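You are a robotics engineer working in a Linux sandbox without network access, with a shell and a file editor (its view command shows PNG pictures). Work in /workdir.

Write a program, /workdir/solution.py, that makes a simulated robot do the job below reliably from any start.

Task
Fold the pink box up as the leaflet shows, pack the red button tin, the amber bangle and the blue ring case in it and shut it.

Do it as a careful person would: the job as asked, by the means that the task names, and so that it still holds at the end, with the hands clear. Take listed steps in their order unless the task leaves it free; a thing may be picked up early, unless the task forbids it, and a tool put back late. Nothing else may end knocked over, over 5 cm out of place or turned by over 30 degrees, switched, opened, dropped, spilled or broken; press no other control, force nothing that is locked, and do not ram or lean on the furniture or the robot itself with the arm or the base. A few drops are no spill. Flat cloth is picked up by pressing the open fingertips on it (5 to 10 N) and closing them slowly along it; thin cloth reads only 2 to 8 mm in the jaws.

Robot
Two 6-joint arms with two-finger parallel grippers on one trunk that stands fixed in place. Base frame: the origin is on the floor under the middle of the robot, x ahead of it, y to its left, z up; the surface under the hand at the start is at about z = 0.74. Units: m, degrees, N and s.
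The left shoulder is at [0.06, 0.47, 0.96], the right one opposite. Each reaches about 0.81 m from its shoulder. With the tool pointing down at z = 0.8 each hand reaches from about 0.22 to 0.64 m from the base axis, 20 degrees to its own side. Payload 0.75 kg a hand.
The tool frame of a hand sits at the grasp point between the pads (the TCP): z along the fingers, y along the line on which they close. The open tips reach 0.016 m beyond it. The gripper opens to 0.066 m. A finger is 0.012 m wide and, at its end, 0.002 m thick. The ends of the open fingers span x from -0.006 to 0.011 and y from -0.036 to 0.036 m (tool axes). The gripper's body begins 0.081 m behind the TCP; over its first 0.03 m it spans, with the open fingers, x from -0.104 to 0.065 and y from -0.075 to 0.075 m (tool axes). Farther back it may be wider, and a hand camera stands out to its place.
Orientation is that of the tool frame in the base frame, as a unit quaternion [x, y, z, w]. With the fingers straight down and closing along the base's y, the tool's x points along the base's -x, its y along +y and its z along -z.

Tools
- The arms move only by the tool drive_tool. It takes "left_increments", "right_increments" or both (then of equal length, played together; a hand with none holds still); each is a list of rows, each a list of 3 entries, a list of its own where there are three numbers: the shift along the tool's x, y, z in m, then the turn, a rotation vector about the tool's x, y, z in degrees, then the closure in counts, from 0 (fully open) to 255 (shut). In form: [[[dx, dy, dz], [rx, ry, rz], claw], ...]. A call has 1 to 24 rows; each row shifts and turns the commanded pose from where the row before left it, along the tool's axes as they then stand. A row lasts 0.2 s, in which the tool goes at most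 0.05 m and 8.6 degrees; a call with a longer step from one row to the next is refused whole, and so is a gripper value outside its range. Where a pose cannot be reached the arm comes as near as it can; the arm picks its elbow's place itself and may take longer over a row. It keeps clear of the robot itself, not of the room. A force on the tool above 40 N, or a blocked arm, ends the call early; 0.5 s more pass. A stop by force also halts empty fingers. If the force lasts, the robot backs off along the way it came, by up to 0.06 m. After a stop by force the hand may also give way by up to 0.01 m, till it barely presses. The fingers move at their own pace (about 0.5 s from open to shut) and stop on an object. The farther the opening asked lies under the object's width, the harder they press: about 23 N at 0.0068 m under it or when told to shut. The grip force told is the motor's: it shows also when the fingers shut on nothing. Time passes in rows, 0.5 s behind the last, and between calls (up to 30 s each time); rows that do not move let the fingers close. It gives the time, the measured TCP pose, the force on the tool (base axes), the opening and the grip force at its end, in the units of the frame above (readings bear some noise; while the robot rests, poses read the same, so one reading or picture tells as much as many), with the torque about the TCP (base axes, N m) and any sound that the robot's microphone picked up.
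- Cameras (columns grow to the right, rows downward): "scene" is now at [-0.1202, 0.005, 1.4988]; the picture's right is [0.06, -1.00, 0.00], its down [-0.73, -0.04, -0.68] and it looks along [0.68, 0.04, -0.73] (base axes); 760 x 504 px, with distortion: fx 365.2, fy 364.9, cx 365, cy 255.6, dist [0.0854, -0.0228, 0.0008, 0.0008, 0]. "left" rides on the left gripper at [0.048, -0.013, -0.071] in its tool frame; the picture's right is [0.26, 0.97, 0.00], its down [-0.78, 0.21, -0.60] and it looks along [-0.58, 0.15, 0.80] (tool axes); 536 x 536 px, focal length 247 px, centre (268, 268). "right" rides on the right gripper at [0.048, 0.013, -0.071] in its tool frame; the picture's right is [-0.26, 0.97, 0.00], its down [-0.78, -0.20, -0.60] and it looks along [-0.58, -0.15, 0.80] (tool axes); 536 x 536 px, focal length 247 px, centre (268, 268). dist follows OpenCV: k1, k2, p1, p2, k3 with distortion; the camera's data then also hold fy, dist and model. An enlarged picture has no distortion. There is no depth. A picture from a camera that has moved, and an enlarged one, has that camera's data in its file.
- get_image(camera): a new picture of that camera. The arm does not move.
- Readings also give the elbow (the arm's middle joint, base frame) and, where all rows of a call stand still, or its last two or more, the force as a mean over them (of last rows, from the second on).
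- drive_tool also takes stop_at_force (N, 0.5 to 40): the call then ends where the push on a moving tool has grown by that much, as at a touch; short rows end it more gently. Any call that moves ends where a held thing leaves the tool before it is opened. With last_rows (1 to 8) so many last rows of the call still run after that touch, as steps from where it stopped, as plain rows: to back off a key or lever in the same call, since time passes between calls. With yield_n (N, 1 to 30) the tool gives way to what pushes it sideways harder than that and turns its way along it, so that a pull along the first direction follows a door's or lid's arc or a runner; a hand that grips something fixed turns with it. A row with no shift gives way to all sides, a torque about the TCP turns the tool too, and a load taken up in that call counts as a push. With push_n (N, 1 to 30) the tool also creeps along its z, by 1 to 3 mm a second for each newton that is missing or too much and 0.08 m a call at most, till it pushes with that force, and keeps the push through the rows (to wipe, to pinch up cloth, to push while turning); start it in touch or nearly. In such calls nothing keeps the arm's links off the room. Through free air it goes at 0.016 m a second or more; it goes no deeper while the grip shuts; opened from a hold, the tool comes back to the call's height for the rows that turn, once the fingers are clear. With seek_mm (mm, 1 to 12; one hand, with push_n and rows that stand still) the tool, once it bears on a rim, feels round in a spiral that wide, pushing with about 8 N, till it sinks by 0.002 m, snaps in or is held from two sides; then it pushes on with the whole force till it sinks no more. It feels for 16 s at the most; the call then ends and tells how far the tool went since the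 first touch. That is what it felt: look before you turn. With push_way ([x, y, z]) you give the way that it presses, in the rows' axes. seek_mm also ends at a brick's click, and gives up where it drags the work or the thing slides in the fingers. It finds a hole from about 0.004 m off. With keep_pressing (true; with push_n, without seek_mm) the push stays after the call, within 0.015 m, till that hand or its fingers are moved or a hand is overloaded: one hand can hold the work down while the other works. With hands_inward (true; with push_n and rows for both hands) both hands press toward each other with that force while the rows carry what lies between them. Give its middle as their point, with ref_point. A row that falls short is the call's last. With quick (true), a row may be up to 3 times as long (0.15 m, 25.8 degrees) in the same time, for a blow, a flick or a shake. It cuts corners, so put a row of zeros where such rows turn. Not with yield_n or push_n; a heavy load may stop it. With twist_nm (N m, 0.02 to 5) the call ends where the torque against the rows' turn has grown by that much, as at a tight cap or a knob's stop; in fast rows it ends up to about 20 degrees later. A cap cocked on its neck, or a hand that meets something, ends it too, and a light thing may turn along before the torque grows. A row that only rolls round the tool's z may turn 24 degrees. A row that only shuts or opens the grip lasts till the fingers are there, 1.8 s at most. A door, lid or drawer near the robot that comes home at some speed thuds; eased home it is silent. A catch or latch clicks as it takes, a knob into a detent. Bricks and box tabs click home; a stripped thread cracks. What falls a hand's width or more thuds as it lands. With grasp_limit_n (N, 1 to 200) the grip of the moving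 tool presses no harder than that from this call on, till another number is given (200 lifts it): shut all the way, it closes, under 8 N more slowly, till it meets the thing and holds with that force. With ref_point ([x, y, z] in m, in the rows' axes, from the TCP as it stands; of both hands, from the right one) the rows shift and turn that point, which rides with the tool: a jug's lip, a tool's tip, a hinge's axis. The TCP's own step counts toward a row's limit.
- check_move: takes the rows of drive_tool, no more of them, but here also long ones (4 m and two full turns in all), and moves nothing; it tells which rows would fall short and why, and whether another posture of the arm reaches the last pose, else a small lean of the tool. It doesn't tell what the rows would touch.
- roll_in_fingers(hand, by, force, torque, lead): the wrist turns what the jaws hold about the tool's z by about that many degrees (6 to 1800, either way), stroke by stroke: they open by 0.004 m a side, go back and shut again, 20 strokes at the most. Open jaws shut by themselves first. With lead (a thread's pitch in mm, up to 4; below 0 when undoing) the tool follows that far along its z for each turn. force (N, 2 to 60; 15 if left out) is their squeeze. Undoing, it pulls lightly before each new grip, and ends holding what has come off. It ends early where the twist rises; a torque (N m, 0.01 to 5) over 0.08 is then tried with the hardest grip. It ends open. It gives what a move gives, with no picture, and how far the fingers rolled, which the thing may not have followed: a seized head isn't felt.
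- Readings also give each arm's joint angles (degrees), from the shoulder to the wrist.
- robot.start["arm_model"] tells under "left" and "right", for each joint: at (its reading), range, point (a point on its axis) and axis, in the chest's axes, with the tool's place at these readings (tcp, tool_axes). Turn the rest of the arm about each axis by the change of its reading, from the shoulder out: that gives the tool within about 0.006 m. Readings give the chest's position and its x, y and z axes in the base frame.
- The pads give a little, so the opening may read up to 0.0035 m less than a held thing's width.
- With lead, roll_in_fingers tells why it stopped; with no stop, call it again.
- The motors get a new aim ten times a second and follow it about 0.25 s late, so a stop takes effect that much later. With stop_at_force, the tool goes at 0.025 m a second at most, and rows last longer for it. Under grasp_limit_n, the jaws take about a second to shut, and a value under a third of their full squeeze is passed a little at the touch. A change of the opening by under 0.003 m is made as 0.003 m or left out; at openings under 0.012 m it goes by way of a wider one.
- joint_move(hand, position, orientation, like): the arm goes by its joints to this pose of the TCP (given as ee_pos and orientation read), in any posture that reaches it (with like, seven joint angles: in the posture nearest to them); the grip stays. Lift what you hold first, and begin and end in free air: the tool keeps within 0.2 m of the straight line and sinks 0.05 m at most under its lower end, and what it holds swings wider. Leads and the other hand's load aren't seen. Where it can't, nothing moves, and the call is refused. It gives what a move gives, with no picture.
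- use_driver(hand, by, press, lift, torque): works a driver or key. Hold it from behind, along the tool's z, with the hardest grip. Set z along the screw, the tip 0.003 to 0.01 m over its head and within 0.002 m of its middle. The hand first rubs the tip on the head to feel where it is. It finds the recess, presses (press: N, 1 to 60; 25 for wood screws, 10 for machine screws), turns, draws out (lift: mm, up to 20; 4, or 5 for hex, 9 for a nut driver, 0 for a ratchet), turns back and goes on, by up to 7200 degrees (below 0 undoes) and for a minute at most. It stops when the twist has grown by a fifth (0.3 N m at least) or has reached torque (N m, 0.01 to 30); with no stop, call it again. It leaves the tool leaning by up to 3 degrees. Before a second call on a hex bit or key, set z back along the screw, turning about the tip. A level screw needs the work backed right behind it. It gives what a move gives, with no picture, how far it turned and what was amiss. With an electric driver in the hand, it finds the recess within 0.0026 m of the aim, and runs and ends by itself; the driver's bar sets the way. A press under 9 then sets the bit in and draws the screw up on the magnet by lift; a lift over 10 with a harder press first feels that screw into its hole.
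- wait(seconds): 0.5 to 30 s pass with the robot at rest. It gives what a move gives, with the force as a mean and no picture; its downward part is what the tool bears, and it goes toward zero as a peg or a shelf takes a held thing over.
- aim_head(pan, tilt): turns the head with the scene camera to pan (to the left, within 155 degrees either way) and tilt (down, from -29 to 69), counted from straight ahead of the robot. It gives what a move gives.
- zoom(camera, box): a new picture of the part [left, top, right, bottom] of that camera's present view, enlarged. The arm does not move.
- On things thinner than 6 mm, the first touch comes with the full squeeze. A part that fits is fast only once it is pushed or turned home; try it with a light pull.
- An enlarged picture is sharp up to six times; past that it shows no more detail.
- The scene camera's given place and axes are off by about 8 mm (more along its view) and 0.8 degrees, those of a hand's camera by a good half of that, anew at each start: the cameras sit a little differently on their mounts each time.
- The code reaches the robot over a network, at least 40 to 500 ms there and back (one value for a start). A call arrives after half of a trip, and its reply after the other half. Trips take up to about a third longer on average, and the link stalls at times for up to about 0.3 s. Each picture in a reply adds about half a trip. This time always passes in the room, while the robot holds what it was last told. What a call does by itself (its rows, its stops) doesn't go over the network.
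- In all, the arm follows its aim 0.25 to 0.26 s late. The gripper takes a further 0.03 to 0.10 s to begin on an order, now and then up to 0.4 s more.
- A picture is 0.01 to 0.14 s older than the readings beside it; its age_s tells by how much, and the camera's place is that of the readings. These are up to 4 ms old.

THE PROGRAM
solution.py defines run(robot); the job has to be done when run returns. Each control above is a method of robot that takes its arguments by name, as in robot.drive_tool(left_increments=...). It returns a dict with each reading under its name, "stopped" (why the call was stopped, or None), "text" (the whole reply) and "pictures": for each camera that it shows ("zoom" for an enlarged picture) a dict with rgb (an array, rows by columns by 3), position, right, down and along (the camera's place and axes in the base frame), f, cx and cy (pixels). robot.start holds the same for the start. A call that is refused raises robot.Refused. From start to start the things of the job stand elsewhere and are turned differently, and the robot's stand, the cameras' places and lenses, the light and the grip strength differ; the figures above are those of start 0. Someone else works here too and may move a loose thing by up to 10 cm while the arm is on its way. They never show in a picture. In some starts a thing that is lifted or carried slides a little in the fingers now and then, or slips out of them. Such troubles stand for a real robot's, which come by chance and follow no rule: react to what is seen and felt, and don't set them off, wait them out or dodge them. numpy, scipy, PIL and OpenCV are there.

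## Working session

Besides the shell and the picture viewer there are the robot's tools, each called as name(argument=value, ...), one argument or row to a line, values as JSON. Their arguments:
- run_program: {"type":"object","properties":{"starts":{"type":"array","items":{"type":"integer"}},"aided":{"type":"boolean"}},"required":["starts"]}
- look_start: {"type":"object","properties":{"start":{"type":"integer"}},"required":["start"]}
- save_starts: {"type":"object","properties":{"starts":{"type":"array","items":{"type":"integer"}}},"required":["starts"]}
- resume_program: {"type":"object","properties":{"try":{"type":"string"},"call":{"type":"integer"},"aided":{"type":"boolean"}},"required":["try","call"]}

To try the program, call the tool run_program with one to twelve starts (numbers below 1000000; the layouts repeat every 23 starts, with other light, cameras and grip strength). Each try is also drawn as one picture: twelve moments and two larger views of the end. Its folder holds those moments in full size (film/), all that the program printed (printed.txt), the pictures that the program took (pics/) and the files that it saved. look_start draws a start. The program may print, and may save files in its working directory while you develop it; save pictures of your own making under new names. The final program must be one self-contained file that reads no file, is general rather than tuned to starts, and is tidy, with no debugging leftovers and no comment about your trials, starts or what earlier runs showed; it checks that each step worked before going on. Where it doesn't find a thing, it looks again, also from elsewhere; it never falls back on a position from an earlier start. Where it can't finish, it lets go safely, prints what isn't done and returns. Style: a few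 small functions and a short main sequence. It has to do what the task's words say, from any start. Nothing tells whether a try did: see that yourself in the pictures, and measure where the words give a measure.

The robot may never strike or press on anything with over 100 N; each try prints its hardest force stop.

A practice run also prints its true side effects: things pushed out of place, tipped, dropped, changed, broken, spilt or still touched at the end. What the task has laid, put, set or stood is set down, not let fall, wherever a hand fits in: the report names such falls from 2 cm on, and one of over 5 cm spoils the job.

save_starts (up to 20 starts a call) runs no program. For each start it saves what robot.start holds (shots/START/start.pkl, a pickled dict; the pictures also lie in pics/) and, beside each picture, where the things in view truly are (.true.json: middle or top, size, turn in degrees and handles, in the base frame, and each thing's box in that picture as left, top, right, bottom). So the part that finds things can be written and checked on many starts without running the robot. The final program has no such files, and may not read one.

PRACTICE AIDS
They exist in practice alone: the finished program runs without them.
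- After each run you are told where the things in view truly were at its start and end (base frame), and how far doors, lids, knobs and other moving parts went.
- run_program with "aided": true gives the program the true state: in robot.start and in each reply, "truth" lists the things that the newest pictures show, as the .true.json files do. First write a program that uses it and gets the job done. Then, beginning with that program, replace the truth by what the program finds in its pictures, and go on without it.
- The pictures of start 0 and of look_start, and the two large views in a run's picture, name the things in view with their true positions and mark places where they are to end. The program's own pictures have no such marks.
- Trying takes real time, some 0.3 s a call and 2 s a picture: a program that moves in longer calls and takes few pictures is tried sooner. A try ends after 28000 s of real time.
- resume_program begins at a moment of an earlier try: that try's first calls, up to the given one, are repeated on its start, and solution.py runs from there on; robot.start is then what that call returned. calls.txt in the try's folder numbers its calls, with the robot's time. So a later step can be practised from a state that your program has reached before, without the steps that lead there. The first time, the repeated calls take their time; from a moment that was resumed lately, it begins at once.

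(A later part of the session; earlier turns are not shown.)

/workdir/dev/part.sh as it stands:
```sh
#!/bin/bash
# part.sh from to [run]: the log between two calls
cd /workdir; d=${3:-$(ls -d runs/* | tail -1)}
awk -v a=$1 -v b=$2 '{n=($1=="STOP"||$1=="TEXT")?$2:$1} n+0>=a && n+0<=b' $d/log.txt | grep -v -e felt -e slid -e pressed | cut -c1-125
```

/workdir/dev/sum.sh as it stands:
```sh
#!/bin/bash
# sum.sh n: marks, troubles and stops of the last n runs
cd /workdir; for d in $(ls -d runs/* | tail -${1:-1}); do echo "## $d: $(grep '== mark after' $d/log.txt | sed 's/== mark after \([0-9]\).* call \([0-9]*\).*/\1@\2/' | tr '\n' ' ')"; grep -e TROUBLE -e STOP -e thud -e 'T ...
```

run_program(
  starts=[9,23,24,25,26,27,28,29],
  aided=true,
)

```text
start 9: the program ran to its end; ended at 1797 s after 808 calls; force stops 1, the hardest at 40 N; side effects: none; picture: runs/095_start9/film.png
truly, at the start (base frame, m): pink box middle [0.479, -0.169, 0.741], turned -150.0 degrees; red button tin middle [0.591, 0.023, 0.749], turned 149.0 degrees; pink box inside top [0.48, -0.171, 0.742], turned -150.0 degrees; amber bangle middle [0.391, 0.115, 0.749], turned 139.0 degrees; blue ring case middle [0.587, 0.188, 0.752], turned 14.0 degrees; pink box right side middle [0.382, -0.226, 0.741], turned to -0.0 degrees (shut 90.0, open 0.0); pink box right front ear middle [0.331, -0.138, 0.741], turned to -0.0 degrees (shut 90.0, open 0.0); pink box right back ear middle [0.433, -0.314, 0.741], turned to 0.0 degrees (shut 90.0, open 0.0); pink box front wall middle [0.428, -0.081, 0.741], turned to -0.0 degrees (shut 90.0, open 0.0); pink box wall top middle [0.413, -0.056, 0.741], turned to -0.0 degrees (shut 90.0, open 0.0); pink box inner wall middle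 [0.399, -0.031, 0.741], turned to -0.0 degrees (shut 90.0, open 0.0); pink box back wall middle [0.531, -0.257, 0.741], turned to -0.0 degrees (shut 90.0, open 0.0); pink box left side middle [0.576, -0.112, 0.741], turned to -0.0 degrees (shut 90.0, open 0.0); pink box right lid wing middle [0.493, -0.396, 0.741], turned to 0.0 degrees (shut 90.0, open 0.0); pink box left front ear middle [0.525, -0.024, 0.741], turned to -0.0 degrees (shut 90.0, open 0.0); pink box lid middle [0.58, -0.341, 0.741], turned to 0.0 degrees (shut 90.0, open 0.0)
truly, at the end (base frame, m): pink box middle [0.359, -0.031, 0.741], turned -180.0 degrees; blue ring case middle [0.4, -0.011, 0.755], turned 1.0 degrees; small folded orange t-shirt middle [0.44, 0.385, 0.771], turned -89.0 degrees; small folded blue t-shirt middle [0.443, 0.389, 0.75], turned -91.0 degrees; pink box wall top middle [0.359, 0.042, 0.794], turned to 82.8 degrees (shut 90.0, open 0.0); pink box right front ear middle [0.302, 0.041, 0.768], turned to 89.6 degrees (shut 90.0, open 0.0); pink box front wall middle [0.359, 0.044, 0.768], turned to 89.5 degrees (shut 90.0, open 0.0); pink box inner wall middle [0.359, 0.038, 0.769], turned to 96.4 degrees (shut 90.0, open 0.0); pink box right back ear middle [0.301, -0.104, 0.768], turned to 89.5 degrees (shut 90.0, open 0.0); pink box lid flap middle [0.359, 0.035, 0.766], turned to 86.3 degrees (shut 90.0, open 0.0); pink box back wall middle [0.359, -0.108, 0.768], turned to 88.8 degrees (shut 90.0, open 0.0)
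truly, parts that move: pink box right side turns from 90 (shut) to 0 (open) degrees: -0 at the start, -0 to 148.3 on the way, 89.7 at the end; pink box right front ear turns from 90 (shut) to 0 (open) degrees: -0 at the start, -27.9 to 150.2 on the way, 89.6 at the end; pink box right back ear turns from 90 (shut) to 0 (open) degrees: 0 at the start, -27.9 to 149.9 on the way, 89.5 at the end; pink box front wall turns from 90 (shut) to 0 (open) degrees: -0 at the start, -0.7 to 90.6 on the way, 89.5 at the end; pink box wall top turns from 90 (shut) to 0 (open) degrees: -0 at the start, -0.2 to 100.4 on the way, 82.8 at the end; pink box inner wall turns from 90 (shut) to 0 (open) degrees: -0 at the start, -0 to 107.8 on the way, 96.4 at the end; pink box back wall turns from 90 (shut) to 0 (open) degrees: -0 at the start, -1.3 to 90.5 on the way, 88.8 at the end; pink box left side turns from 90 (shut) to 0 (open) degrees: -0 at the start, -0 to 148 on the way, 89.5 at the end

start 23: the program ran to its end; ended at 1862 s after 830 calls; force stops 0; side effects: none; picture: runs/095_start23/film.png
truly, at the start (base frame, m): pink box middle [0.363, -0.201, 0.741], turned -179.0 degrees; red button tin middle [0.335, 0.09, 0.749], turned -156.0 degrees; pink box inside top [0.363, -0.202, 0.742], turned -179.0 degrees; amber bangle middle [0.491, 0.152, 0.749], turned -136.0 degrees; blue ring case middle [0.355, 0.227, 0.752], turned 24.0 degrees; pink box front wall middle [0.362, -0.099, 0.741], turned to -0.0 degrees (shut 90.0, open 0.0); pink box wall top middle [0.361, -0.069, 0.741], turned to -0.0 degrees (shut 90.0, open 0.0); pink box inner wall middle [0.361, -0.041, 0.741], turned to -0.0 degrees (shut 90.0, open 0.0); pink box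 right front ear middle [0.249, -0.1, 0.741], turned to -0.0 degrees (shut 90.0, open 0.0); pink box right side middle [0.251, -0.202, 0.741], turned to -0.0 degrees (shut 90.0, open 0.0); pink box left front ear middle [0.474, -0.097, 0.741], turned to -0.0 degrees (shut 90.0, open 0.0); pink box left side middle [0.476, -0.199, 0.741], turned to -0.0 degrees (shut 90.0, open 0.0); small folded orange t-shirt middle [0.34, 0.385, 0.771], turned -89.0 degrees; pink box back wall middle [0.365, -0.303, 0.741], turned to -0.0 degrees (shut 90.0, open 0.0); pink box right back ear middle [0.253, -0.304, 0.741], turned to 0.0 degrees (shut 90.0, open 0.0); small folded blue t-shirt middle [0.343, 0.389, 0.75], turned -91.0 degrees
truly, at the end (base frame, m): pink box middle [0.362, -0.033, 0.741], turned 179.0 degrees; red button tin middle [0.326, -0.015, 0.752], turned -156.0 degrees; pink box inside top [0.362, -0.034, 0.742], turned 179.0 degrees; amber bangle middle [0.368, -0.068, 0.751], turned -136.0 degrees; blue ring case middle [0.407, -0.012, 0.755], turned 89.0 degrees; small folded orange t-shirt middle [0.34, 0.385, 0.771], turned -89.0 degrees; small folded blue t-shirt middle [0.343, 0.389, 0.75], turned -91.0 degrees; pink box wall top middle [0.364, 0.04, 0.794], turned to 82.9 degrees (shut 90.0, open 0.0); pink box right front ear middle [0.307, 0.042, 0.768], turned to 89.6 degrees (shut 90.0, open 0.0); pink box front wall middle [0.364, 0.043, 0.768], turned to 89.5 degrees (shut 90.0, open 0.0); pink box lid flap middle [0.364, 0.034, 0.774], turned to 90.9 degrees (shut 90.0, open 0.0); pink box inner wall middle [0.364, 0.037, 0.769], turned to 96.2 degrees (shut 90.0, open 0.0); pink box right back ear middle [0.303, -0.104, 0.768], turned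 to 89.6 degrees (shut 90.0, open 0.0); pink box back wall middle [0.36, -0.108, 0.768], turned to 90.0 degrees (shut 90.0, open 0.0); pink box left back ear middle [0.418, -0.107, 0.768], turned to 89.6 degrees (shut 90.0, open 0.0)
truly, parts that move: pink box front wall turns from 90 (shut) to 0 (open) degrees: -0 at the start, -4.3 to 90.6 on the way, 89.5 at the end; pink box wall top turns from 90 (shut) to 0 (open) degrees: -0 at the start, -0.1 to 100.3 on the way, 82.9 at the end; pink box inner wall turns from 90 (shut) to 0 (open) degrees: -0 at the start, -0 to 105.9 on the way, 96.2 at the end; pink box right front ear turns from 90 (shut) to 0 (open) degrees: -0 at the start, -10.3 to 150.3 on the way, 89.6 at the end; pink box right side turns from 90 (shut) to 0 (open) degrees: -0 at the start, -0 to 139 on the way, 89.5 at the end; pink box left front ear turns from 90 (shut) to 0 (open) degrees: -0 at the start, -18.4 to 149.4 on the way, 89.6 at the end; pink box left side turns from 90 (shut) to 0 (open) degrees: -0 at the start, -0 to 146.1 on the way, 89.2 at the end; pink box back wall turns from 90 (shut) to 0 (open) degrees: -0 at the start, -0.8 to 90.5 on the way, 90 at the end

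start 24: the program ran to its end; ended at 1653 s after 770 calls; force stops 0; side effects: none; picture: runs/095_start24/film.png
truly, at the start (base frame, m): pink box middle [0.304, -0.015, 0.741], turned -170.0 degrees; red button tin middle [0.305, 0.264, 0.749], turned 89.0 degrees; pink box inside top [0.304, -0.017, 0.742], turned -170.0 degrees; amber bangle middle [0.473, 0.141, 0.749], turned -92.0 degrees; blue ring case middle [0.476, 0.233, 0.752], turned -130.0 degrees; pink box back wall middle [0.321, -0.116, 0.741], turned to -0.0 degrees (shut 90.0, open 0.0); pink box inner wall middle [0.276, 0.142, 0.741], turned to -0.0 degrees (shut 90.0, open 0.0); pink box right side middle [0.193, -0.035, 0.741], turned to -0.0 degrees (shut 90.0, open 0.0); small folded orange t-shirt middle [0.34, 0.435, 0.771], turned -89.0 degrees; pink box right back ear middle [0.211, -0.135, 0.741], turned to 0.0 degrees (shut 90.0, open 0.0); pink box wall top middle [0.281, 0.114, 0.741], turned to -0.0 degrees (shut 90.0, open 0.0); pink box left front ear middle [0.397, 0.105, 0.741], turned to -0.0 degrees (shut 90.0, open 0.0); pink box front wall middle [0.286, 0.085, 0.741], turned to -0.0 degrees (shut 90.0, open 0.0); pink box left side middle [0.415, 0.004, 0.741], turned to -0.0 degrees (shut 90.0, open 0.0); pink box right front ear middle [0.175, 0.066, 0.741], turned to -0.0 degrees (shut 90.0, open 0.0); pink box left back ear middle [0.432, -0.096, 0.741], turned to 0.0 degrees (shut 90.0, open 0.0)
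truly, at the end (base frame, m): pink box middle [0.36, -0.036, 0.741], turned 180.0 degrees; blue ring case middle [0.403, -0.015, 0.755], turned -90.0 degrees; small folded orange t-shirt middle [0.34, 0.435, 0.771], turned -89.0 degrees; small folded blue t-shirt middle [0.343, 0.439, 0.75], turned -91.0 degrees; pink box wall top middle [0.361, 0.037, 0.794], turned to 82.5 degrees (shut 90.0, open 0.0); pink box right front ear middle [0.304, 0.037, 0.768], turned to 89.6 degrees (shut 90.0, open 0.0); pink box right back ear middle [0.302, -0.108, 0.768], turned to 89.8 degrees (shut 90.0, open 0.0); pink box front wall middle [0.361, 0.04, 0.768], turned to 89.5 degrees (shut 90.0, open 0.0); pink box inner wall middle [0.361, 0.034, 0.769], turned to 96.7 degrees (shut 90.0, open 0.0); pink box back wall middle [0.36, -0.111, 0.768], turned to 90.2 degrees (shut 90.0, open 0.0); pink box lid flap middle [0.361, 0.031, 0.769], turned to 89.6 degrees (shut 90.0, open 0.0)
truly, parts that move: pink box back wall turns from 90 (shut) to 0 (open) degrees: -0 at the start, -0.4 to 90.5 on the way, 90.2 at the end; pink box inner wall turns from 90 (shut) to 0 (open) degrees: -0 at the start, -0 to 106.2 on the way, 96.7 at the end; pink box right side turns from 90 (shut) to 0 (open) degrees: -0 at the start, -0 to 141.8 on the way, 89.3 at the end; pink box right back ear turns from 90 (shut) to 0 (open) degrees: 0 at the start, -16.7 to 149.7 on the way, 89.8 at the end; pink box wall top turns from 90 (shut) to 0 (open) degrees: -0 at the start, -0.1 to 98.7 on the way, 82.5 at the end; pink box left front ear turns from 90 (shut) to 0 (open) degrees: -0 at the start, -24.9 to 150 on the way, 89.6 at the end; pink box front wall turns from 90 (shut) to 0 (open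) degrees: -0 at the start, -1.8 to 90.4 on the way, 89.5 at the end; pink box left side turns from 90 (shut) to 0 (open) degrees: -0 at the start, -0 to 146.5 on the way, 89.3 at the end

start 25: the program ran to its end; ended at 2080 s after 818 calls; force stops 0; side effects: none; picture: runs/095_start25/film.png
truly, at the start (base frame, m): pink box middle [0.38, -0.098, 0.741], turned 170.0 degrees; red button tin middle [0.357, 0.232, 0.749], turned -142.0 degrees; pink box inside top [0.379, -0.1, 0.742], turned 170.0 degrees; amber bangle middle [0.568, 0.209, 0.749], turned -112.0 degrees; blue ring case middle [0.435, 0.226, 0.752], turned 99.0 degrees; pink box right side middle [0.269, -0.079, 0.741], turned to -0.0 degrees (shut 90.0, open 0.0); pink box front wall middle [0.397, 0.002, 0.741], turned to -0.0 degrees (shut 90.0, open 0.0); pink box inner wall middle [0.407, 0.059, 0.741], turned to -0.0 degrees (shut 90.0, open 0.0); pink box right front ear middle [0.286, 0.021, 0.741], turned to -0.0 degrees (shut 90.0, open 0.0); pink box wall top middle [0.402, 0.031, 0.741], turned to -0.0 degrees (shut 90.0, open 0.0); pink box back wall middle [0.362, -0.199, 0.741], turned to -0.0 degrees (shut 90.0, open 0.0); pink box right back ear middle [0.252, -0.179, 0.741], turned to 0.0 degrees (shut 90.0, open 0.0); pink box left side middle [0.491, -0.117, 0.741], turned to -0.0 degrees (shut 90.0, open 0.0); pink box left front ear middle [0.508, -0.017, 0.741], turned to -0.0 degrees (shut 90.0, open 0.0); pink box left back ear middle [0.473, -0.217, 0.741], turned to 0.0 degrees (shut 90.0, open 0.0); small folded orange t-shirt middle [0.39, 0.435, 0.771], turned -89.0 degrees
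truly, at the end (base frame, m): pink box middle [0.356, -0.029, 0.741], turned 179.0 degrees; blue ring case middle [0.399, -0.011, 0.755], turned 89.0 degrees; small folded orange t-shirt middle [0.39, 0.435, 0.771], turned -89.0 degrees; small folded blue t-shirt middle [0.393, 0.439, 0.75], turned -91.0 degrees; pink box wall top middle [0.357, 0.044, 0.794], turned to 82.9 degrees (shut 90.0, open 0.0); pink box right front ear middle [0.3, 0.044, 0.767], turned to 89.6 degrees (shut 90.0, open 0.0); pink box front wall middle [0.357, 0.046, 0.768], turned to 89.5 degrees (shut 90.0, open 0.0); pink box inner wall middle [0.357, 0.04, 0.769], turned to 96.2 degrees (shut 90.0, open 0.0); pink box lid flap middle [0.357, 0.036, 0.771], turned to 87.3 degrees (shut 90.0, open 0.0); pink box right back ear middle [0.297, -0.102, 0.767], turned to 89.5 degrees (shut 90.0, open 0.0); pink box back wall middle [0.355, -0.106, 0.768], turned to 87.7 degrees (shut 90.0, open 0.0)
truly, parts that move: pink box right side turns from 90 (shut) to 0 (open) degrees: -0 at the start, -0 to 145 on the way, 89.9 at the end; pink box front wall turns from 90 (shut) to 0 (open) degrees: -0 at the start, -1.9 to 90.6 on the way, 89.5 at the end; pink box inner wall turns from 90 (shut) to 0 (open) degrees: -0 at the start, -0 to 109.1 on the way, 96.2 at the end; pink box right front ear turns from 90 (shut) to 0 (open) degrees: -0 at the start, -18 to 149.4 on the way, 89.6 at the end; pink box wall top turns from 90 (shut) to 0 (open) degrees: -0 at the start, -0.1 to 100.4 on the way, 82.9 at the end; pink box back wall turns from 90 (shut) to 0 (open) degrees: -0 at the start, -1.3 to 90.5 on the way, 87.7 at the end; pink box right back ear turns from 90 (shut) to 0 (open) degrees: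 0 at the start, -17.9 to 149.7 on the way, 89.5 at the end; pink box left side turns from 90 (shut) to 0 (open) degrees: -0 at the start, -0 to 148 on the way, 90.2 at the end

start 26: the program ran to its end; ended at 1530 s after 661 calls; force stops 1, the hardest at 40 N; side effects: flat box lid is still touched; picture: runs/095_start26/film.png
truly, at the start (base frame, m): pink box middle [0.356, -0.045, 0.741], turned -170.0 degrees; red button tin middle [0.507, 0.164, 0.749], turned -46.0 degrees; pink box inside top [0.357, -0.047, 0.742], turned -170.0 degrees; amber bangle middle [0.285, 0.196, 0.749], turned 30.0 degrees; blue ring case middle [0.37, 0.267, 0.752], turned 160.0 degrees; pink box inner wall middle [0.328, 0.112, 0.741], turned to -0.0 degrees (shut 90.0, open 0.0); pink box wall top middle [0.333, 0.084, 0.741], turned to -0.0 degrees (shut 90.0, open 0.0); pink box front wall middle [0.338, 0.055, 0.741], turned to -0.0 degrees (shut 90.0, open 0.0); pink box left front ear middle [0.449, 0.075, 0.741], turned to -0.0 degrees (shut 90.0, open 0.0); pink box right side middle [0.246, -0.065, 0.741], turned to -0.0 degrees (shut 90.0, open 0.0); small folded orange t-shirt middle [0.34, 0.435, 0.771], turned -89.0 degrees; pink box right front ear middle [0.228, 0.035, 0.741], turned to -0.0 degrees (shut 90.0, open 0.0); pink box right back ear middle [0.264, -0.165, 0.741], turned to 0.0 degrees (shut 90.0, open 0.0); small folded blue t-shirt middle [0.343, 0.439, 0.75], turned -91.0 degrees; pink box back wall middle [0.374, -0.146, 0.741], turned to -0.0 degrees (shut 90.0, open 0.0); pink box left side middle [0.467, -0.025, 0.741], turned to -0.0 degrees (shut 90.0, open 0.0)
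truly, at the end (base frame, m): pink box middle [0.482, -0.377, 1.034], turned 90.0 degrees; red button tin middle [0.507, 0.164, 0.749], turned -46.0 degrees; pink box inside top [0.481, -0.378, 1.035], turned 90.0 degrees; amber bangle middle [0.285, 0.196, 0.749], turned 30.0 degrees; blue ring case middle [0.37, 0.267, 0.752], turned 160.0 degrees; pink box left lid wing middle [0.279, -0.438, 0.975], turned to 94.3 degrees (shut 90.0, open 0.0); pink box lid middle [0.283, -0.383, 1.037], turned to -3.7 degrees (shut 90.0, open 0.0); pink box lid flap middle [0.19, -0.381, 1.036], turned to 0.9 degrees (shut 90.0, open 0.0); pink box back wall middle [0.38, -0.383, 1.038], turned to -2.3 degrees (shut 90.0, open 0.0); pink box left back ear middle [0.41, -0.432, 0.998], turned to 85.6 degrees (shut 90.0, open 0.0); pink box right lid wing middle [0.279, -0.363, 1.12], turned to 88.0 degrees (shut 90.0, open 0.0); pink box right back ear middle [0.41, -0.379, 1.101], turned to 85.9 degrees (shut 90.0, open 0.0); pink box left side middle [0.484, -0.44, 0.97], turned to 89.6 degrees (shut 90.0, open 0.0); small folded orange t-shirt middle [0.34, 0.435, 0.771], turned -89.0 degrees; pink box right side middle [0.484, -0.361, 1.123], turned to 89.5 degrees (shut 90.0, open 0.0); small folded blue t-shirt middle [0.343, 0.439, 0.75], turned -91.0 degrees
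truly, parts that move: pink box inner wall turns from 90 (shut) to 0 (open) degrees: -0 at the start, -0 to 108.8 on the way, 95.1 at the end; pink box wall top turns from 90 (shut) to 0 (open) degrees: -0 at the start, -0.1 to 100.4 on the way, 84.1 at the end; pink box front wall turns from 90 (shut) to 0 (open) degrees: -0 at the start, -3.4 to 90.6 on the way, 89.5 at the end; pink box left front ear turns from 90 (shut) to 0 (open) degrees: -0 at the start, -22.9 to 148.3 on the way, 89.6 at the end; pink box right side turns from 90 (shut) to 0 (open) degrees: -0 at the start, -0 to 141.8 on the way, 89.5 at the end; pink box right front ear turns from 90 (shut) to 0 (open) degrees: -0 at the start, -13.3 to 149.7 on the way, 89.6 at the end; pink box right back ear turns from 90 (shut) to 0 (open) degrees: 0 at the start, -13.3 to 149.7 on the way, 85.9 at the end; pink box back wall turns from 90 (shut) to 0 (open) degrees: -0 at the start, -2.3 to 0.8 on the way, -2.3 at the end

start 27: the program ran to its end; ended at 1745 s after 779 calls; force stops 0; side effects: none; picture: runs/095_start27/film.png
truly, at the start (base frame, m): pink box middle [0.416, -0.112, 0.741], turned -175.0 degrees; red button tin middle [0.416, 0.146, 0.749], turned -9.0 degrees; pink box inside top [0.416, -0.114, 0.742], turned -175.0 degrees; amber bangle middle [0.574, 0.064, 0.749], turned 152.0 degrees; blue ring case middle [0.323, 0.212, 0.752], turned -4.0 degrees; pink box inner wall middle [0.402, 0.047, 0.741], turned to -0.0 degrees (shut 90.0, open 0.0); pink box wall top middle [0.405, 0.018, 0.741], turned to -0.0 degrees (shut 90.0, open 0.0); pink box right side middle [0.304, -0.122, 0.741], turned to -0.0 degrees (shut 90.0, open 0.0); pink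 box right front ear middle [0.295, -0.02, 0.741], turned to -0.0 degrees (shut 90.0, open 0.0); pink box front wall middle [0.407, -0.011, 0.741], turned to -0.0 degrees (shut 90.0, open 0.0); small folded orange t-shirt middle [0.39, 0.435, 0.771], turned -89.0 degrees; pink box right back ear middle [0.313, -0.223, 0.741], turned to 0.0 degrees (shut 90.0, open 0.0); pink box left front ear middle [0.519, -0.001, 0.741], turned to -0.0 degrees (shut 90.0, open 0.0); small folded blue t-shirt middle [0.393, 0.439, 0.75], turned -91.0 degrees; pink box back wall middle [0.425, -0.214, 0.741], turned to -0.0 degrees (shut 90.0, open 0.0); pink box right lid wing middle [0.331, -0.323, 0.741], turned to 0.0 degrees (shut 90.0, open 0.0)
truly, at the end (base frame, m): pink box middle [0.359, -0.036, 0.741], turned 178.0 degrees; blue ring case middle [0.404, -0.017, 0.755], turned -2.0 degrees; small folded orange t-shirt middle [0.39, 0.435, 0.771], turned -89.0 degrees; small folded blue t-shirt middle [0.393, 0.439, 0.75], turned -91.0 degrees; pink box wall top middle [0.361, 0.037, 0.794], turned to 82.6 degrees (shut 90.0, open 0.0); pink box right front ear middle [0.304, 0.038, 0.768], turned to 89.6 degrees (shut 90.0, open 0.0); pink box front wall middle [0.361, 0.04, 0.768], turned to 89.5 degrees (shut 90.0, open 0.0); pink box right back ear middle [0.299, -0.108, 0.767], turned to 89.5 degrees (shut 90.0, open 0.0); pink box inner wall middle [0.361, 0.034, 0.769], turned to 96.5 degrees (shut 90.0, open 0.0); pink box back wall middle [0.357, -0.113, 0.768], turned to 87.7 degrees (shut 90.0, open 0.0); pink box lid flap middle [0.361, 0.03, 0.771], turned to 87.0 degrees (shut 90.0, open 0.0)
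truly, parts that move: pink box inner wall turns from 90 (shut) to 0 (open) degrees: -0 at the start, -0 to 108.6 on the way, 96.5 at the end; pink box wall top turns from 90 (shut) to 0 (open) degrees: -0 at the start, -0.2 to 98.5 on the way, 82.6 at the end; pink box right side turns from 90 (shut) to 0 (open) degrees: -0 at the start, -0 to 148.6 on the way, 89.7 at the end; pink box right front ear turns from 90 (shut) to 0 (open) degrees: -0 at the start, -28.5 to 150 on the way, 89.6 at the end; pink box front wall turns from 90 (shut) to 0 (open) degrees: -0 at the start, -1.9 to 90.5 on the way, 89.5 at the end; pink box right back ear turns from 90 (shut) to 0 (open) degrees: 0 at the start, -28.5 to 149.7 on the way, 89.5 at the end; pink box left front ear turns from 90 (shut) to 0 (open) degrees: -0 at the start, -21.4 to 149.4 on the way, 89.6 at the end; pink box back wall turns from 90 (shut) to 0 (open) degrees: -0 at the start, -1 to 90.5 on the way, 87.7 at the end

start 28: the program ran to its end; ended at 1949 s after 926 calls; force stops 0; side effects: none; picture: runs/095_start28/film.png
truly, at the start (base frame, m): pink box middle [0.416, -0.016, 0.741], turned 178.0 degrees; red button tin middle [0.443, 0.259, 0.749], turned -97.0 degrees; pink box inside top [0.416, -0.017, 0.742], turned 178.0 degrees; amber bangle middle [0.56, 0.279, 0.749], turned -93.0 degrees; blue ring case middle [0.59, 0.191, 0.752], turned 130.0 degrees; pink box inner wall middle [0.421, 0.144, 0.741], turned to -0.0 degrees (shut 90.0, open 0.0); pink box wall top middle [0.42, 0.115, 0.741], turned to -0.0 degrees (shut 90.0, open 0.0); pink box right side middle [0.303, -0.012, 0.741], turned to -0.0 degrees (shut 90.0, open 0.0); pink box front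 wall middle [0.419, 0.086, 0.741], turned to -0.0 degrees (shut 90.0, open 0.0); pink box right back ear middle [0.3, -0.114, 0.741], turned to 0.0 degrees (shut 90.0, open 0.0); pink box right front ear middle [0.307, 0.09, 0.741], turned to -0.0 degrees (shut 90.0, open 0.0); pink box back wall middle [0.412, -0.118, 0.741], turned to -0.0 degrees (shut 90.0, open 0.0); small folded orange t-shirt middle [0.44, 0.485, 0.771], turned -89.0 degrees; pink box right lid wing middle [0.307, -0.215, 0.741], turned to 0.0 degrees (shut 90.0, open 0.0); pink box left front ear middle [0.531, 0.083, 0.741], turned to -0.0 degrees (shut 90.0, open 0.0); pink box left side middle [0.528, -0.019, 0.741], turned to -0.0 degrees (shut 90.0, open 0.0)
truly, at the end (base frame, m): pink box middle [0.36, -0.036, 0.741], turned 179.0 degrees; blue ring case middle [0.397, -0.018, 0.755], turned 179.0 degrees; small folded orange t-shirt middle [0.44, 0.485, 0.771], turned -89.0 degrees; small folded blue t-shirt middle [0.443, 0.489, 0.75], turned -91.0 degrees; pink box wall top middle [0.361, 0.037, 0.794], turned to 82.9 degrees (shut 90.0, open 0.0); pink box right front ear middle [0.304, 0.038, 0.767], turned to 89.6 degrees (shut 90.0, open 0.0); pink box right back ear middle [0.301, -0.108, 0.767], turned to 89.6 degrees (shut 90.0, open 0.0); pink box front wall middle [0.361, 0.04, 0.768], turned to 89.5 degrees (shut 90.0, open 0.0); pink box back wall middle [0.358, -0.112, 0.768], turned to 90.0 degrees (shut 90.0, open 0.0); pink box inner wall middle [0.361, 0.034, 0.769], turned to 96.3 degrees (shut 90.0, open 0.0); pink box lid flap middle [0.361, 0.031, 0.77], turned to 89.5 degrees (shut 90.0, open 0.0)
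truly, parts that move: pink box inner wall turns from 90 (shut) to 0 (open) degrees: -0 at the start, -0 to 109 on the way, 96.3 at the end; pink box wall top turns from 90 (shut) to 0 (open) degrees: -0 at the start, -0.1 to 100.3 on the way, 82.9 at the end; pink box right side turns from 90 (shut) to 0 (open) degrees: -0 at the start, -0 to 147.3 on the way, 89.8 at the end; pink box front wall turns from 90 (shut) to 0 (open) degrees: -0 at the start, -1.8 to 90.6 on the way, 89.5 at the end; pink box right back ear turns from 90 (shut) to 0 (open) degrees: 0 at the start, -26.4 to 149.6 on the way, 89.6 at the end; pink box right front ear turns from 90 (shut) to 0 (open) degrees: -0 at the start, -26.4 to 149.8 on the way, 89.6 at the end; pink box back wall turns from 90 (shut) to 0 (open) degrees: -0 at the start, -0.6 to 90.5 on the way, 90 at the end; pink box right lid wing turns from 90 (shut) to 0 (open) degrees: 0 at the start, -1.1 to 149.9 on the way, 88.1 at the end

start 29: the program ran to its end; ended at 1950 s after 918 calls; force stops 0; side effects: none; picture: runs/095_start29/film.png
truly, at the start (base frame, m): pink box middle [0.276, 0.052, 0.741], turned 168.0 degrees; red button tin middle [0.515, 0.299, 0.749], turned 83.0 degrees; pink box inside top [0.276, 0.051, 0.742], turned 168.0 degrees; amber bangle middle [0.297, 0.304, 0.749], turned 52.0 degrees; blue ring case middle [0.402, 0.322, 0.752], turned 139.0 degrees; pink box back wall middle [0.254, -0.047, 0.741], turned to -0.0 degrees (shut 90.0, open 0.0); pink box left side middle [0.386, 0.028, 0.741], turned to -0.0 degrees (shut 90.0, open 0.0); pink box left back ear middle [0.364, -0.071, 0.741], turned to 0.0 degrees (shut 90.0, open 0.0); pink box front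 wall middle [0.298, 0.152, 0.741], turned to -0.0 degrees (shut 90.0, open 0.0); small folded orange t-shirt middle [0.34, 0.485, 0.771], turned -89.0 degrees; pink box wall top middle [0.304, 0.18, 0.741], turned to -0.0 degrees (shut 90.0, open 0.0); pink box left front ear middle [0.408, 0.128, 0.741], turned to -0.0 degrees (shut 90.0, open 0.0); pink box lid middle [0.233, -0.142, 0.741], turned to -0.0 degrees (shut 90.0, open 0.0); small folded blue t-shirt middle [0.343, 0.489, 0.75], turned -91.0 degrees; pink box inner wall middle [0.31, 0.209, 0.741], turned to -0.0 degrees (shut 90.0, open 0.0); pink box left lid wing middle [0.333, -0.168, 0.741], turned to 0.0 degrees (shut 90.0, open 0.0)
truly, at the end (base frame, m): pink box middle [0.36, -0.038, 0.741], turned 178.0 degrees; blue ring case middle [0.403, -0.02, 0.755], turned 178.0 degrees; small folded orange t-shirt middle [0.34, 0.485, 0.771], turned -89.0 degrees; small folded blue t-shirt middle [0.343, 0.489, 0.75], turned -91.0 degrees; pink box wall top middle [0.362, 0.035, 0.794], turned to 82.3 degrees (shut 90.0, open 0.0); pink box front wall middle [0.363, 0.038, 0.768], turned to 89.5 degrees (shut 90.0, open 0.0); pink box right back ear middle [0.299, -0.108, 0.767], turned to 89.6 degrees (shut 90.0, open 0.0); pink box inner wall middle [0.362, 0.032, 0.769], turned to 96.8 degrees (shut 90.0, open 0.0); pink box back wall middle [0.357, -0.114, 0.768], turned to 88.9 degrees (shut 90.0, open 0.0); pink box lid flap middle [0.362, 0.029, 0.77], turned to 88.3 degrees (shut 90.0, open 0.0)
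truly, parts that move: pink box back wall turns from 90 (shut) to 0 (open) degrees: -0 at the start, -0.7 to 90.5 on the way, 88.9 at the end; pink box left side turns from 90 (shut) to 0 (open) degrees: -0 at the start, -0 to 143.4 on the way, 89.3 at the end; pink box left back ear turns from 90 (shut) to 0 (open) degrees: 0 at the start, -11.2 to 151.1 on the way, 89.5 at the end; pink box front wall turns from 90 (shut) to 0 (open) degrees: -0 at the start, -2.7 to 90.7 on the way, 89.5 at the end; pink box wall top turns from 90 (shut) to 0 (open) degrees: -0 at the start, -0.1 to 99.2 on the way, 82.3 at the end; pink box left front ear turns from 90 (shut) to 0 (open) degrees: -0 at the start, -11 to 146.9 on the way, 89.6 at the end; pink box lid turns from 90 (shut) to 0 (open) degrees: -0 at the start, -0.4 to 91.7 on the way, 91.7 at the end; pink box inner wall turns from 90 (shut) to 0 (open) degrees: -0 at the start, -0 to 109.1 on the way, 96.8 at the end
```

```bash
cd /workdir; dev/sum.sh 8; grep -n "" runs/095_start26/log.txt | tail -48 | cut -c1-135
```

```text
## runs/095_start23: 0@22 1@49 2@73 3@296 4@381 5@461 6@721 7@785 8@830 
## runs/095_start24: 0@22 1@38 2@70 3@247 4@336 5@415 6@665 7@724 8@770 
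## runs/095_start25: 0@22 1@25 2@57 3@277 4@363 5@441 6@709 7@772 8@818 
## runs/095_start26: 0@22 1@25 2@57 3@237 4@331 5@412 
   STOP 616  2 (right hand):  at 40 N 
616 TROUBLE an arm met something fW=149
631 TROUBLE the box is not to be seen as it should be 
636 TROUBLE the box is not to be seen as it should be 
641 TROUBLE the box is not to be seen as it should be 
646 TROUBLE the box is not to be seen as it should be 
651 TROUBLE the box is not to be seen as it should be 
656 TROUBLE the box is not to be seen as it should be 
661 TROUBLE the box is not to be seen as it should be 
<run_path>.Trouble: the far wing panel does not stay up
## runs/095_start27: 0@22 1@51 2@75 3@288 4@379 5@456 6@672 7@733 8@779 
## runs/095_start28: 0@22 1@25 2@57 3@300 4@396 5@478 6@819 7@880 8@926 
## runs/095_start29: 0@22 1@25 2@58 3@233 4@331 5@412 6@810 7@873 8@918 
## runs/095_start9: 0@22 1@69 2@101 3@275 4@368 5@446 6@700 7@762 8@807 
45 TROUBLE it found no way there; nothing moved 
   STOP 46  4 (left hand):  at 40 N 
264:614 held     box[-1 -5  1]0 
265:   STOP 616 stopped in row 2 (right hand): the force on the tool passed its limit at 40 N (the readings are from after the
266:616 TROUBLE an arm met something fW=149 box[-4 -6  2]0 
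267:627 measured 0 0.00 0.000 <fW 110/94> at[352  -6   0] lid=-3.7 fW=94 box[ 129 -370  291]-89 63
268:629 measured 120 0.72 0.169 <fW 110/94> at[ 776 -645  -85]  box[-295  269  292]-4 63
269:631 measured 163 0.73 0.176 <front 41/90> <top 35/84> <inner 49/95> <far 108/90> <fW 110/94> <fFE 44/90> <fBE 38/86> <near 62/90> <
270:631 TROUBLE the box is not to be seen as it should be  box[ 129 -370  292]-89 63
271:632 measured 0 0.00 0.000 <fW 110/94> at[352  -6   0]  box[ 129 -370  293]-89 63
272:634 measured 119 0.72 0.171 <fW 110/94> at[ 773 -647  -85]  box[-292  271  293]-4 63
273:636 measured 163 0.73 0.176 <front 41/90> <top 35/84> <inner 49/95> <far 108/90> <fW 110/94> <fFE 44/90> <fBE 38/86> <near 61/90> <
274:636 TROUBLE the box is not to be seen as it should be  box[ 129 -370  293]-89 63
275:637 measured 0 0.00 0.000 <fW 110/94> at[352  -6   0]  box[ 129 -370  294]-89 63
276:639 measured 119 0.73 0.171 <fW 109/94> at[ 779 -648  -86]  box[-298  272  294]-3 63
277:641 measured 101 0.55 0.507 <front 65/90> <top 35/84> <inner 50/95> <far 41/90> <fW 110/94> <fFE 54/90> <fBE 104/86> <near 43/90> <
278:641 TROUBLE the box is not to be seen as it should be  box[ 130 -370  294]-89 63
279:642 measured 0 0.00 0.000 <fW 110/94> at[352  -6   0]  box[ 130 -370  294]-89 63
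280:644 measured 81 0.52 0.540 <fW 110/94> at[ 746 -640    6]  box[-264  264  294]-95 63
281:646 measured 96 0.55 0.505 <front 67/90> <top 35/84> <inner 50/95> <far 41/90> <fW 110/94> <fFE 54/90> <fBE 104/86> <near 42/90> <n
282:646 TROUBLE the box is not to be seen as it should be  box[ 130 -370  294]-89 63
283:647 measured 0 0.00 0.000 <fW 110/94> at[352  -6   0]  box[ 130 -370  294]-89 63
284:649 measured 90 0.52 0.539 <fW 110/94> at[ 746 -641    6]  box[-264  265  294]-95 63
285:651 measured 104 0.55 0.504 <front 67/90> <top 35/84> <inner 50/95> <far 42/90> <fW 110/94> <fFE 54/90> <fBE 104/86> <near 42/90> <
286:651 TROUBLE the box is not to be seen as it should be  box[ 130 -370  294]-90 63
287:652 measured 0 0.00 0.000 <fW 110/94> at[352  -6   0]  box[ 130 -370  294]-90 63
288:654 measured 118 0.73 0.172 <fW 110/94> at[ 778 -649  -86]  box[-296  272  294]-4 63
289:656 measured 152 0.76 0.170 <front 41/90> <top 35/84> <inner 49/95> <far 108/90> <fW 110/94> <fFE 44/90> <fBE 104/86> <near 64/90> 
290:656 TROUBLE the box is not to be seen as it should be  box[ 130 -371  294]-90 63
291:657 measured 0 0.00 0.000 <fW 110/94> at[352  -6   0]  box[ 130 -371  294]-90 63
292:659 measured 114 0.72 0.173 <fW 109/94> at[ 776 -649  -86]  box[-294  272  294]-4 63
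293:661 measured 148 0.76 0.170 <front 41/90> <top 35/84> <inner 50/95> <far 108/90> <fW 110/94> <fFE 44/90> <fBE 38/86> <near 65/90> <
294:661 TROUBLE the box is not to be seen as it should be  box[ 130 -371  294]-90 63
295:e 1680, in main
296:    def main(g): steps(g)
297:                 ~~~~~^^^
298:  File "solution.py", line 1674, in steps
299:    STEPS[i][1](g); g.mark(f'after {i} {STEPS[i][0]}')
300:    ~~~~~~~~~~~^^^
301:  File "solution.py", line 1132, in fold_wings_and_flap
302:    fold_up(g, "far wing", (0.35, -0.01), -0.214, 0.0443, -1, 160, 87)
303:    ~~~~~~~^^^^^^^^^^^^^^^^^^^^^^^^^^^^^^^^^^^^^^^^^^^^^^^^^^^^^^^^^^^
304:  File "solution.py", line 1121, in fold_up
305:    g.until(stands, stroke, f"the {name} panel does not stay up", tries=9)
306:    ~~~~~~~^^^^^^^^^^^^^^^^^^^^^^^^^^^^^^^^^^^^^^^^^^^^^^^^^^^^^^^^^^^^^^^
307:  File "solution.py", line 886, in until
308:    raise Trouble(failure)
309:<run_path>.Trouble: the far wing panel does not stay up
310:
311:== mark end call 661 t 1486.1
```

View /workdir/runs/095_start26/film.png

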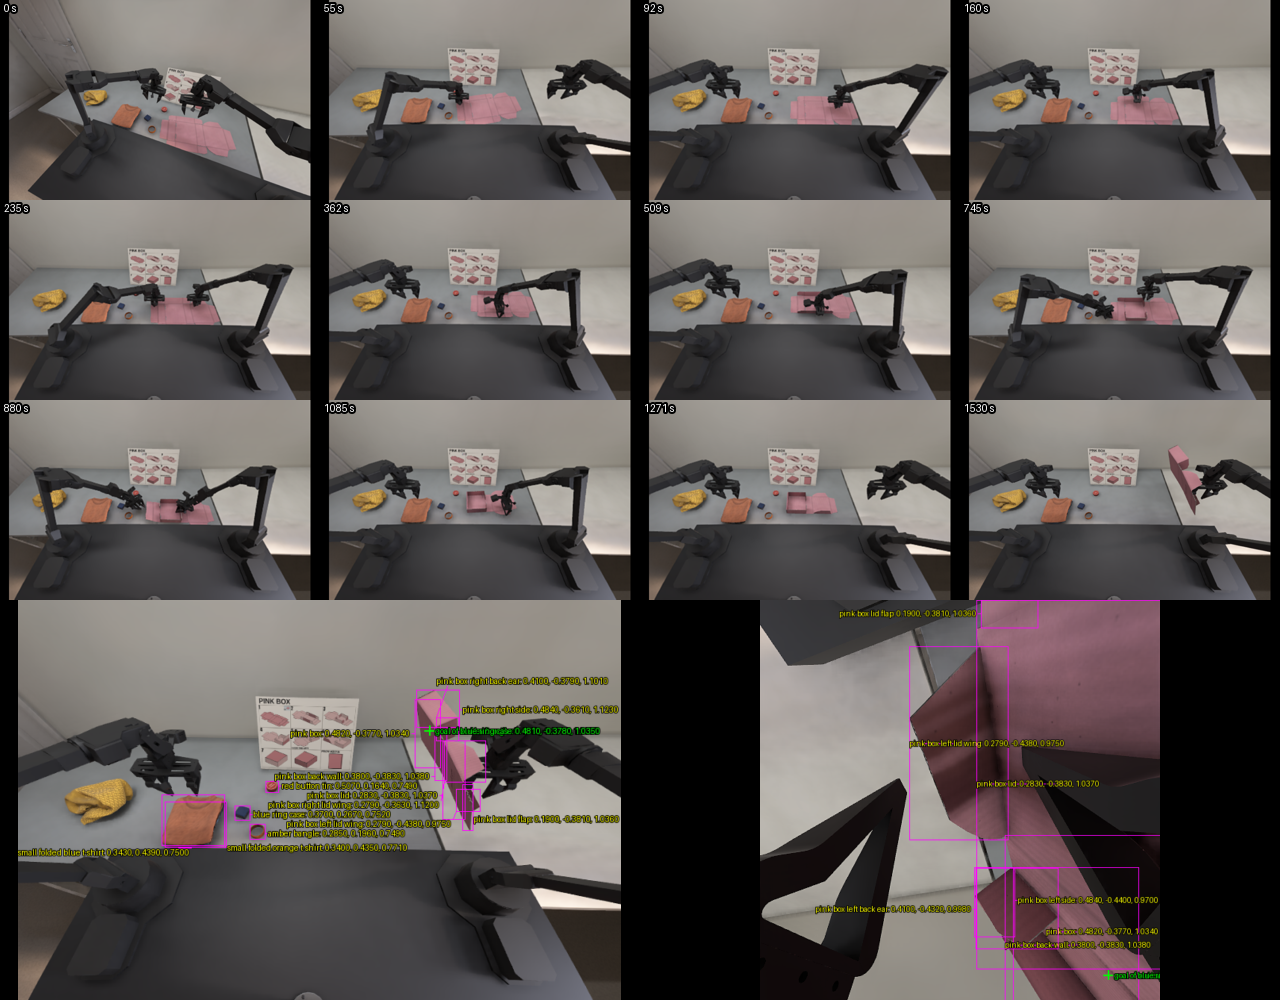

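```bash
cd /workdir && sed -n 250,266p runs/095_start26/log.txt | cut -c1-135; echo; grep -h -B2 "held" runs/095_start*/log.txt | grep "wiped" | awk '{print}' | grep -e 'W=1[3-5]' -e 'far=1[3-5]' -e 'near=1[3-5]' | cut -c1-100 | awk 'NR%2==0' | head -40; dev/part.sh 36 70 runs/095_start9 | cut -c1-150
```

```text
576  b21.0 x8 r [ 114.7 -217.5   22.1] F[ 7.  5. 18.] op58/6 fW=51 box[ 0 -5  1]0 
577  b30.0 x8 r [ 107.5 -218.    28.3] F[ 6.  3. 18.] op54/6 fW=65 box[ 0 -5  1]0 
578  b38.0 x4 r [ 101.  -218.    31.8] F[ 3. -0. 21.] op50/6 fW=76 box[ 0 -5  1]0 
579  b46.0 x3 r [  93.3 -217.8   34.4] F[ 5.  2. 18.] op46/5 fW=88 box[ 0 -5  1]0 
580 held    fW=102 box[ 0 -5  1]0 
   STOP 581 stopped in row 1 (right hand): the held thing left the tool; the commanded pose is now the measured one
591 measured 357 0.94 0.000 <fW 58/58> at[341 -13  -5] fW=58 box[ 0 -4  1]-0 
592 measured 373 0.94 0.000  at[341 -13  -5]  box[ 0 -4  1]-0 
601 measured 363 0.96 0.000  at[352  -6   0]  box[ 0 -5  1]0 
609 wiped x3 r [ 106.7 -216.5    1.8] F[ 3.  3. 14.] op50/0  box[ 1 -5  1]0 
610 wiped x6 r [  95.6 -217.2   12.3] F[ 6.  4. 18.] op41/0 fW=82 box[ 1 -5  1]0 
611 wiped x3 r [  83.  -217.1   17.5] F[ 2. -1. 22.] op31/0 fW=106 box[ 1 -5  1]0 
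612 wiped x0 r [  67.2 -216.5   13.2] F[ 5.  1. 20.] op16/0 fW=141 box[ 1 -5  1]0 
613 wiped x1 r [  62.7 -216.5    8.2] F[ 4.  2. 15.] op9/33 fW=158 box[ 0 -5  1]0 
614 held     box[-1 -5  1]0 
   STOP 616 stopped in row 2 (right hand): the force on the tool passed its limit at 40 N (the readings are from after the
616 TROUBLE an arm met something fW=149 box[-4 -6  2]0 

167 wiped x1 r [ 71.9 -27.2  13.2] F[ 4. -0. 22.] op17/0 fFE=-2.8 far=137 fBE=-2.8 box[ 0 -2  1]-1 
254 wiped x-8 r [-81.1 -26.9   8.9] F[-6. -3. 19.] op11/0 near=134 box[-1 -2  1]0 
289 wiped x-8 r [-78.1 -24.3   9.6] F[-5. -1. 23.] op12/0 nFE=-3.3 near=136 nBE=-3.3 box[ 0 -2  1]-0
655 wiped x-2 r [  69.4 -220.1   13.2] F[ 2. -2. 24.] op16/0 fW=137 box[ 2 -1  1]-1 
147 wiped x-2 r [ 75.1 -25.8  13.6] F[-0. -1. 22.] op15/1 fFE=-3.0 far=137 fBE=-2.9 box[ 1 -1  1]-1 
223 wiped x-8 r [-78.  -24.3  10. ] F[-4. -2. 17.] op9/3 near=136 box[-1 -1  1]-1 
482 wiped x-8 r [ -71.  -217.1   11.4] F[-5. -1. 19.] op11/0 nW=140 box[ 0 -1  1]-0 
571 wiped x-3 r [  69.3 -219.2   15.6] F[ 1. -0.  9.] op18/0 fW=136 box[1 0 1]-1 
135 wiped x2 r [ 77.7 -23.6   8.7] F[ 3.  1. 12.] op8/5 far=138 box[-5  1  1]-0 
153 wiped x-0 r [ 71.  -23.6  11.9] F[ 5.  3. 18.] op13/8 far=145 fFE=-19 fBE=-19 box[-6  0  1]0 
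270 wiped x-7 r [-75.2 -23.6   8.4] F[-4. -3. 16.] op9/26 near=145 nFE=-18 nBE=-18 box[-7  1  1]0 
642 wiped x2 r [  69.5 -216.    14. ] F[ 6.  1. 18.] op17/0 fW=137 box[-6  1  1]0 
119 wiped x-2 r [ 74.1 -24.2  12.4] F[ 1. -1. 21.] op15/2 fFE=-3.2 far=138 fBE=-3.1 box[ 1 -6  1]-0 
213 wiped x-5 r [-80.8 -26.7   7.2] F[-5. -3. 15.] op8/2 near=136 box[-2 -6  1]-0 
497 wiped x-6 r [ -73.9 -219.3    7.7] F[-6. -3. 17.] op9/0 nW=144 box[-1 -5  1]-0 
612 wiped x0 r [  67.2 -216.5   13.2] F[ 5.  1. 20.] op16/0 fW=141 box[ 1 -5  1]0 
143 wiped x3 r [ 75.8 -23.8  11.7] F[-1.  0.  5.] op13/3 far=136 box[ 0 -1  1]-1 
237 wiped x-7 r [-76.  -24.    9.1] F[-4. -3. 16.] op8/21 near=144 nFE=-14 nBE=-14 box[-1 -1  1]0 
253 wiped x-6 r [-74.6 -22.5  12.9] F[0. 0. 0.] op13/5 near=137 nFE=-4.1 nBE=-4.0 box[-1 -1  2]-1 
521 wiped x-8 r [ -74.1 -217.1    9.9] F[-9. -4. 20.] op10/0 nW=138 box[ 0 -1  1]-0 
612 wiped x-1 r [  62.3 -217.1    8.7] F[ 3.  1. 17.] op9/25 fW=158 box[ 1 -1  1]-1 
156 wiped x0 r [ 73.  -25.3  13.8] F[ 4.  2. 19.] op17/0 far=135 box[-3  0  1]-0 
270 wiped x-7 r [-78.  -25.5   9.5] F[-4. -3. 18.] op11/4 near=137 nFE=-2.9 nBE=-2.9 box[-5  0  1]1 
665 wiped x-8 r [ -74.1 -220.1    8. ] F[-7. -2. 25.] op10/0 nW=142 box[-5  0  1]0 
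758 wiped x-0 r [  62.3 -215.3    8.6] F[ 5.  1. 15.] op10/1 fW=158 box[-4  0  1]-0 
124 wiped x4 r [ 73.  -24.4   8.2] F[ 5.  0. 16.] op8/8 far=141 fBE=-5.8 fFE=-5.8 box[-2 -5  1]-2 
226 wiped x-8 r [-76.8 -27.6   9.1] F[-6. -3. 20.] op12/0 near=135 box[ 1 -4  1]-0 
702 wiped x4 r [  63.8 -218.7   11.9] F[ 7.  2. 20.] op16/0 fW=144 box[ 2 -5  1]-1 
182 wiped x-1 r [ 72.5 -24.1  14.1] F[ 1.  0. 20.] op16/2 far=138 fFE=-4.0 fBE=-4.0 box[2 1 1]0 
263 wiped x-8 r [-76.1 -23.8  11.4] F[-6. -3. 17.] op11/4 near=138 nFE=-3.3 nBE=-3.3 box[0 2 1]1 
630 wiped x-1 r [  66.6 -217.8   14.1] F[ 3. -1. 18.] op17/0 fW=141 box[1 2 1]0 
39 over red button tin [591  19  -2  -1] err[ 0. -4.] 29 tilt0  box[2 2 1]-0 
42 picked  l [194.3 106.9   6. ] F[-0.  1.  2.] op50/17  box[2 2 1]-0 
   TEXT 43 left hand out of reach, approached as far as the arm can: row 17 (row 17: the arm would meet the robot's body; sho
   TEXT 44 left hand out of reach, approached as far as the arm can: row 3 (row 3: the arm would meet the robot's body; short
44 set     l [ 68.3 374.8  25.7] F[ 1.  0. -0.] op50/17  box[2 2 1]-0 
   TEXT 45 left hand out of reach, approached as far as the arm can: row 1 (row 1: the arm would meet the robot's body; short
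45 TROUBLE it found no way there; nothing moved  box[2 2 1]-0 
   STOP 46 stopped in row 4 (left hand): the force on the tool passed its limit at 40 N (the readings are from after the 
57 spotted red button tin [378 159   0   0] err[ 2. -5.] 7 tilt0  box[2 2 1]-0 
57 aside [0.3778 0.1591 0.    ] [0.33 0.19 0.  ] 0 True 271  box[2 2 1]-0 
59 over red button tin [378 160   0   0] err[ 2. -4.] 7 tilt0  box[2 2 1]-0 
62 picked  l [ 81.8 336.9   4.3] F[-0. -0.  8.] op50/17  box[2 2 1]-0 
64 set     l [ 54.  386.7   7.2] F[1. 1. 1.] op50/16  box[2 2 1]-0 
68 spotted red button tin [329 189  -6   0] err[ 2. -4.] -0 tilt0  box[2 2 1]-0 
69 spotted blue ring case [585 181  11  -1] err[-2. -7.] -3 tilt0  box[2 2 1]-0 
70 measured 483 0.99 0.000  at[ 477 -171   30]  box[2 2 1]-0 
```

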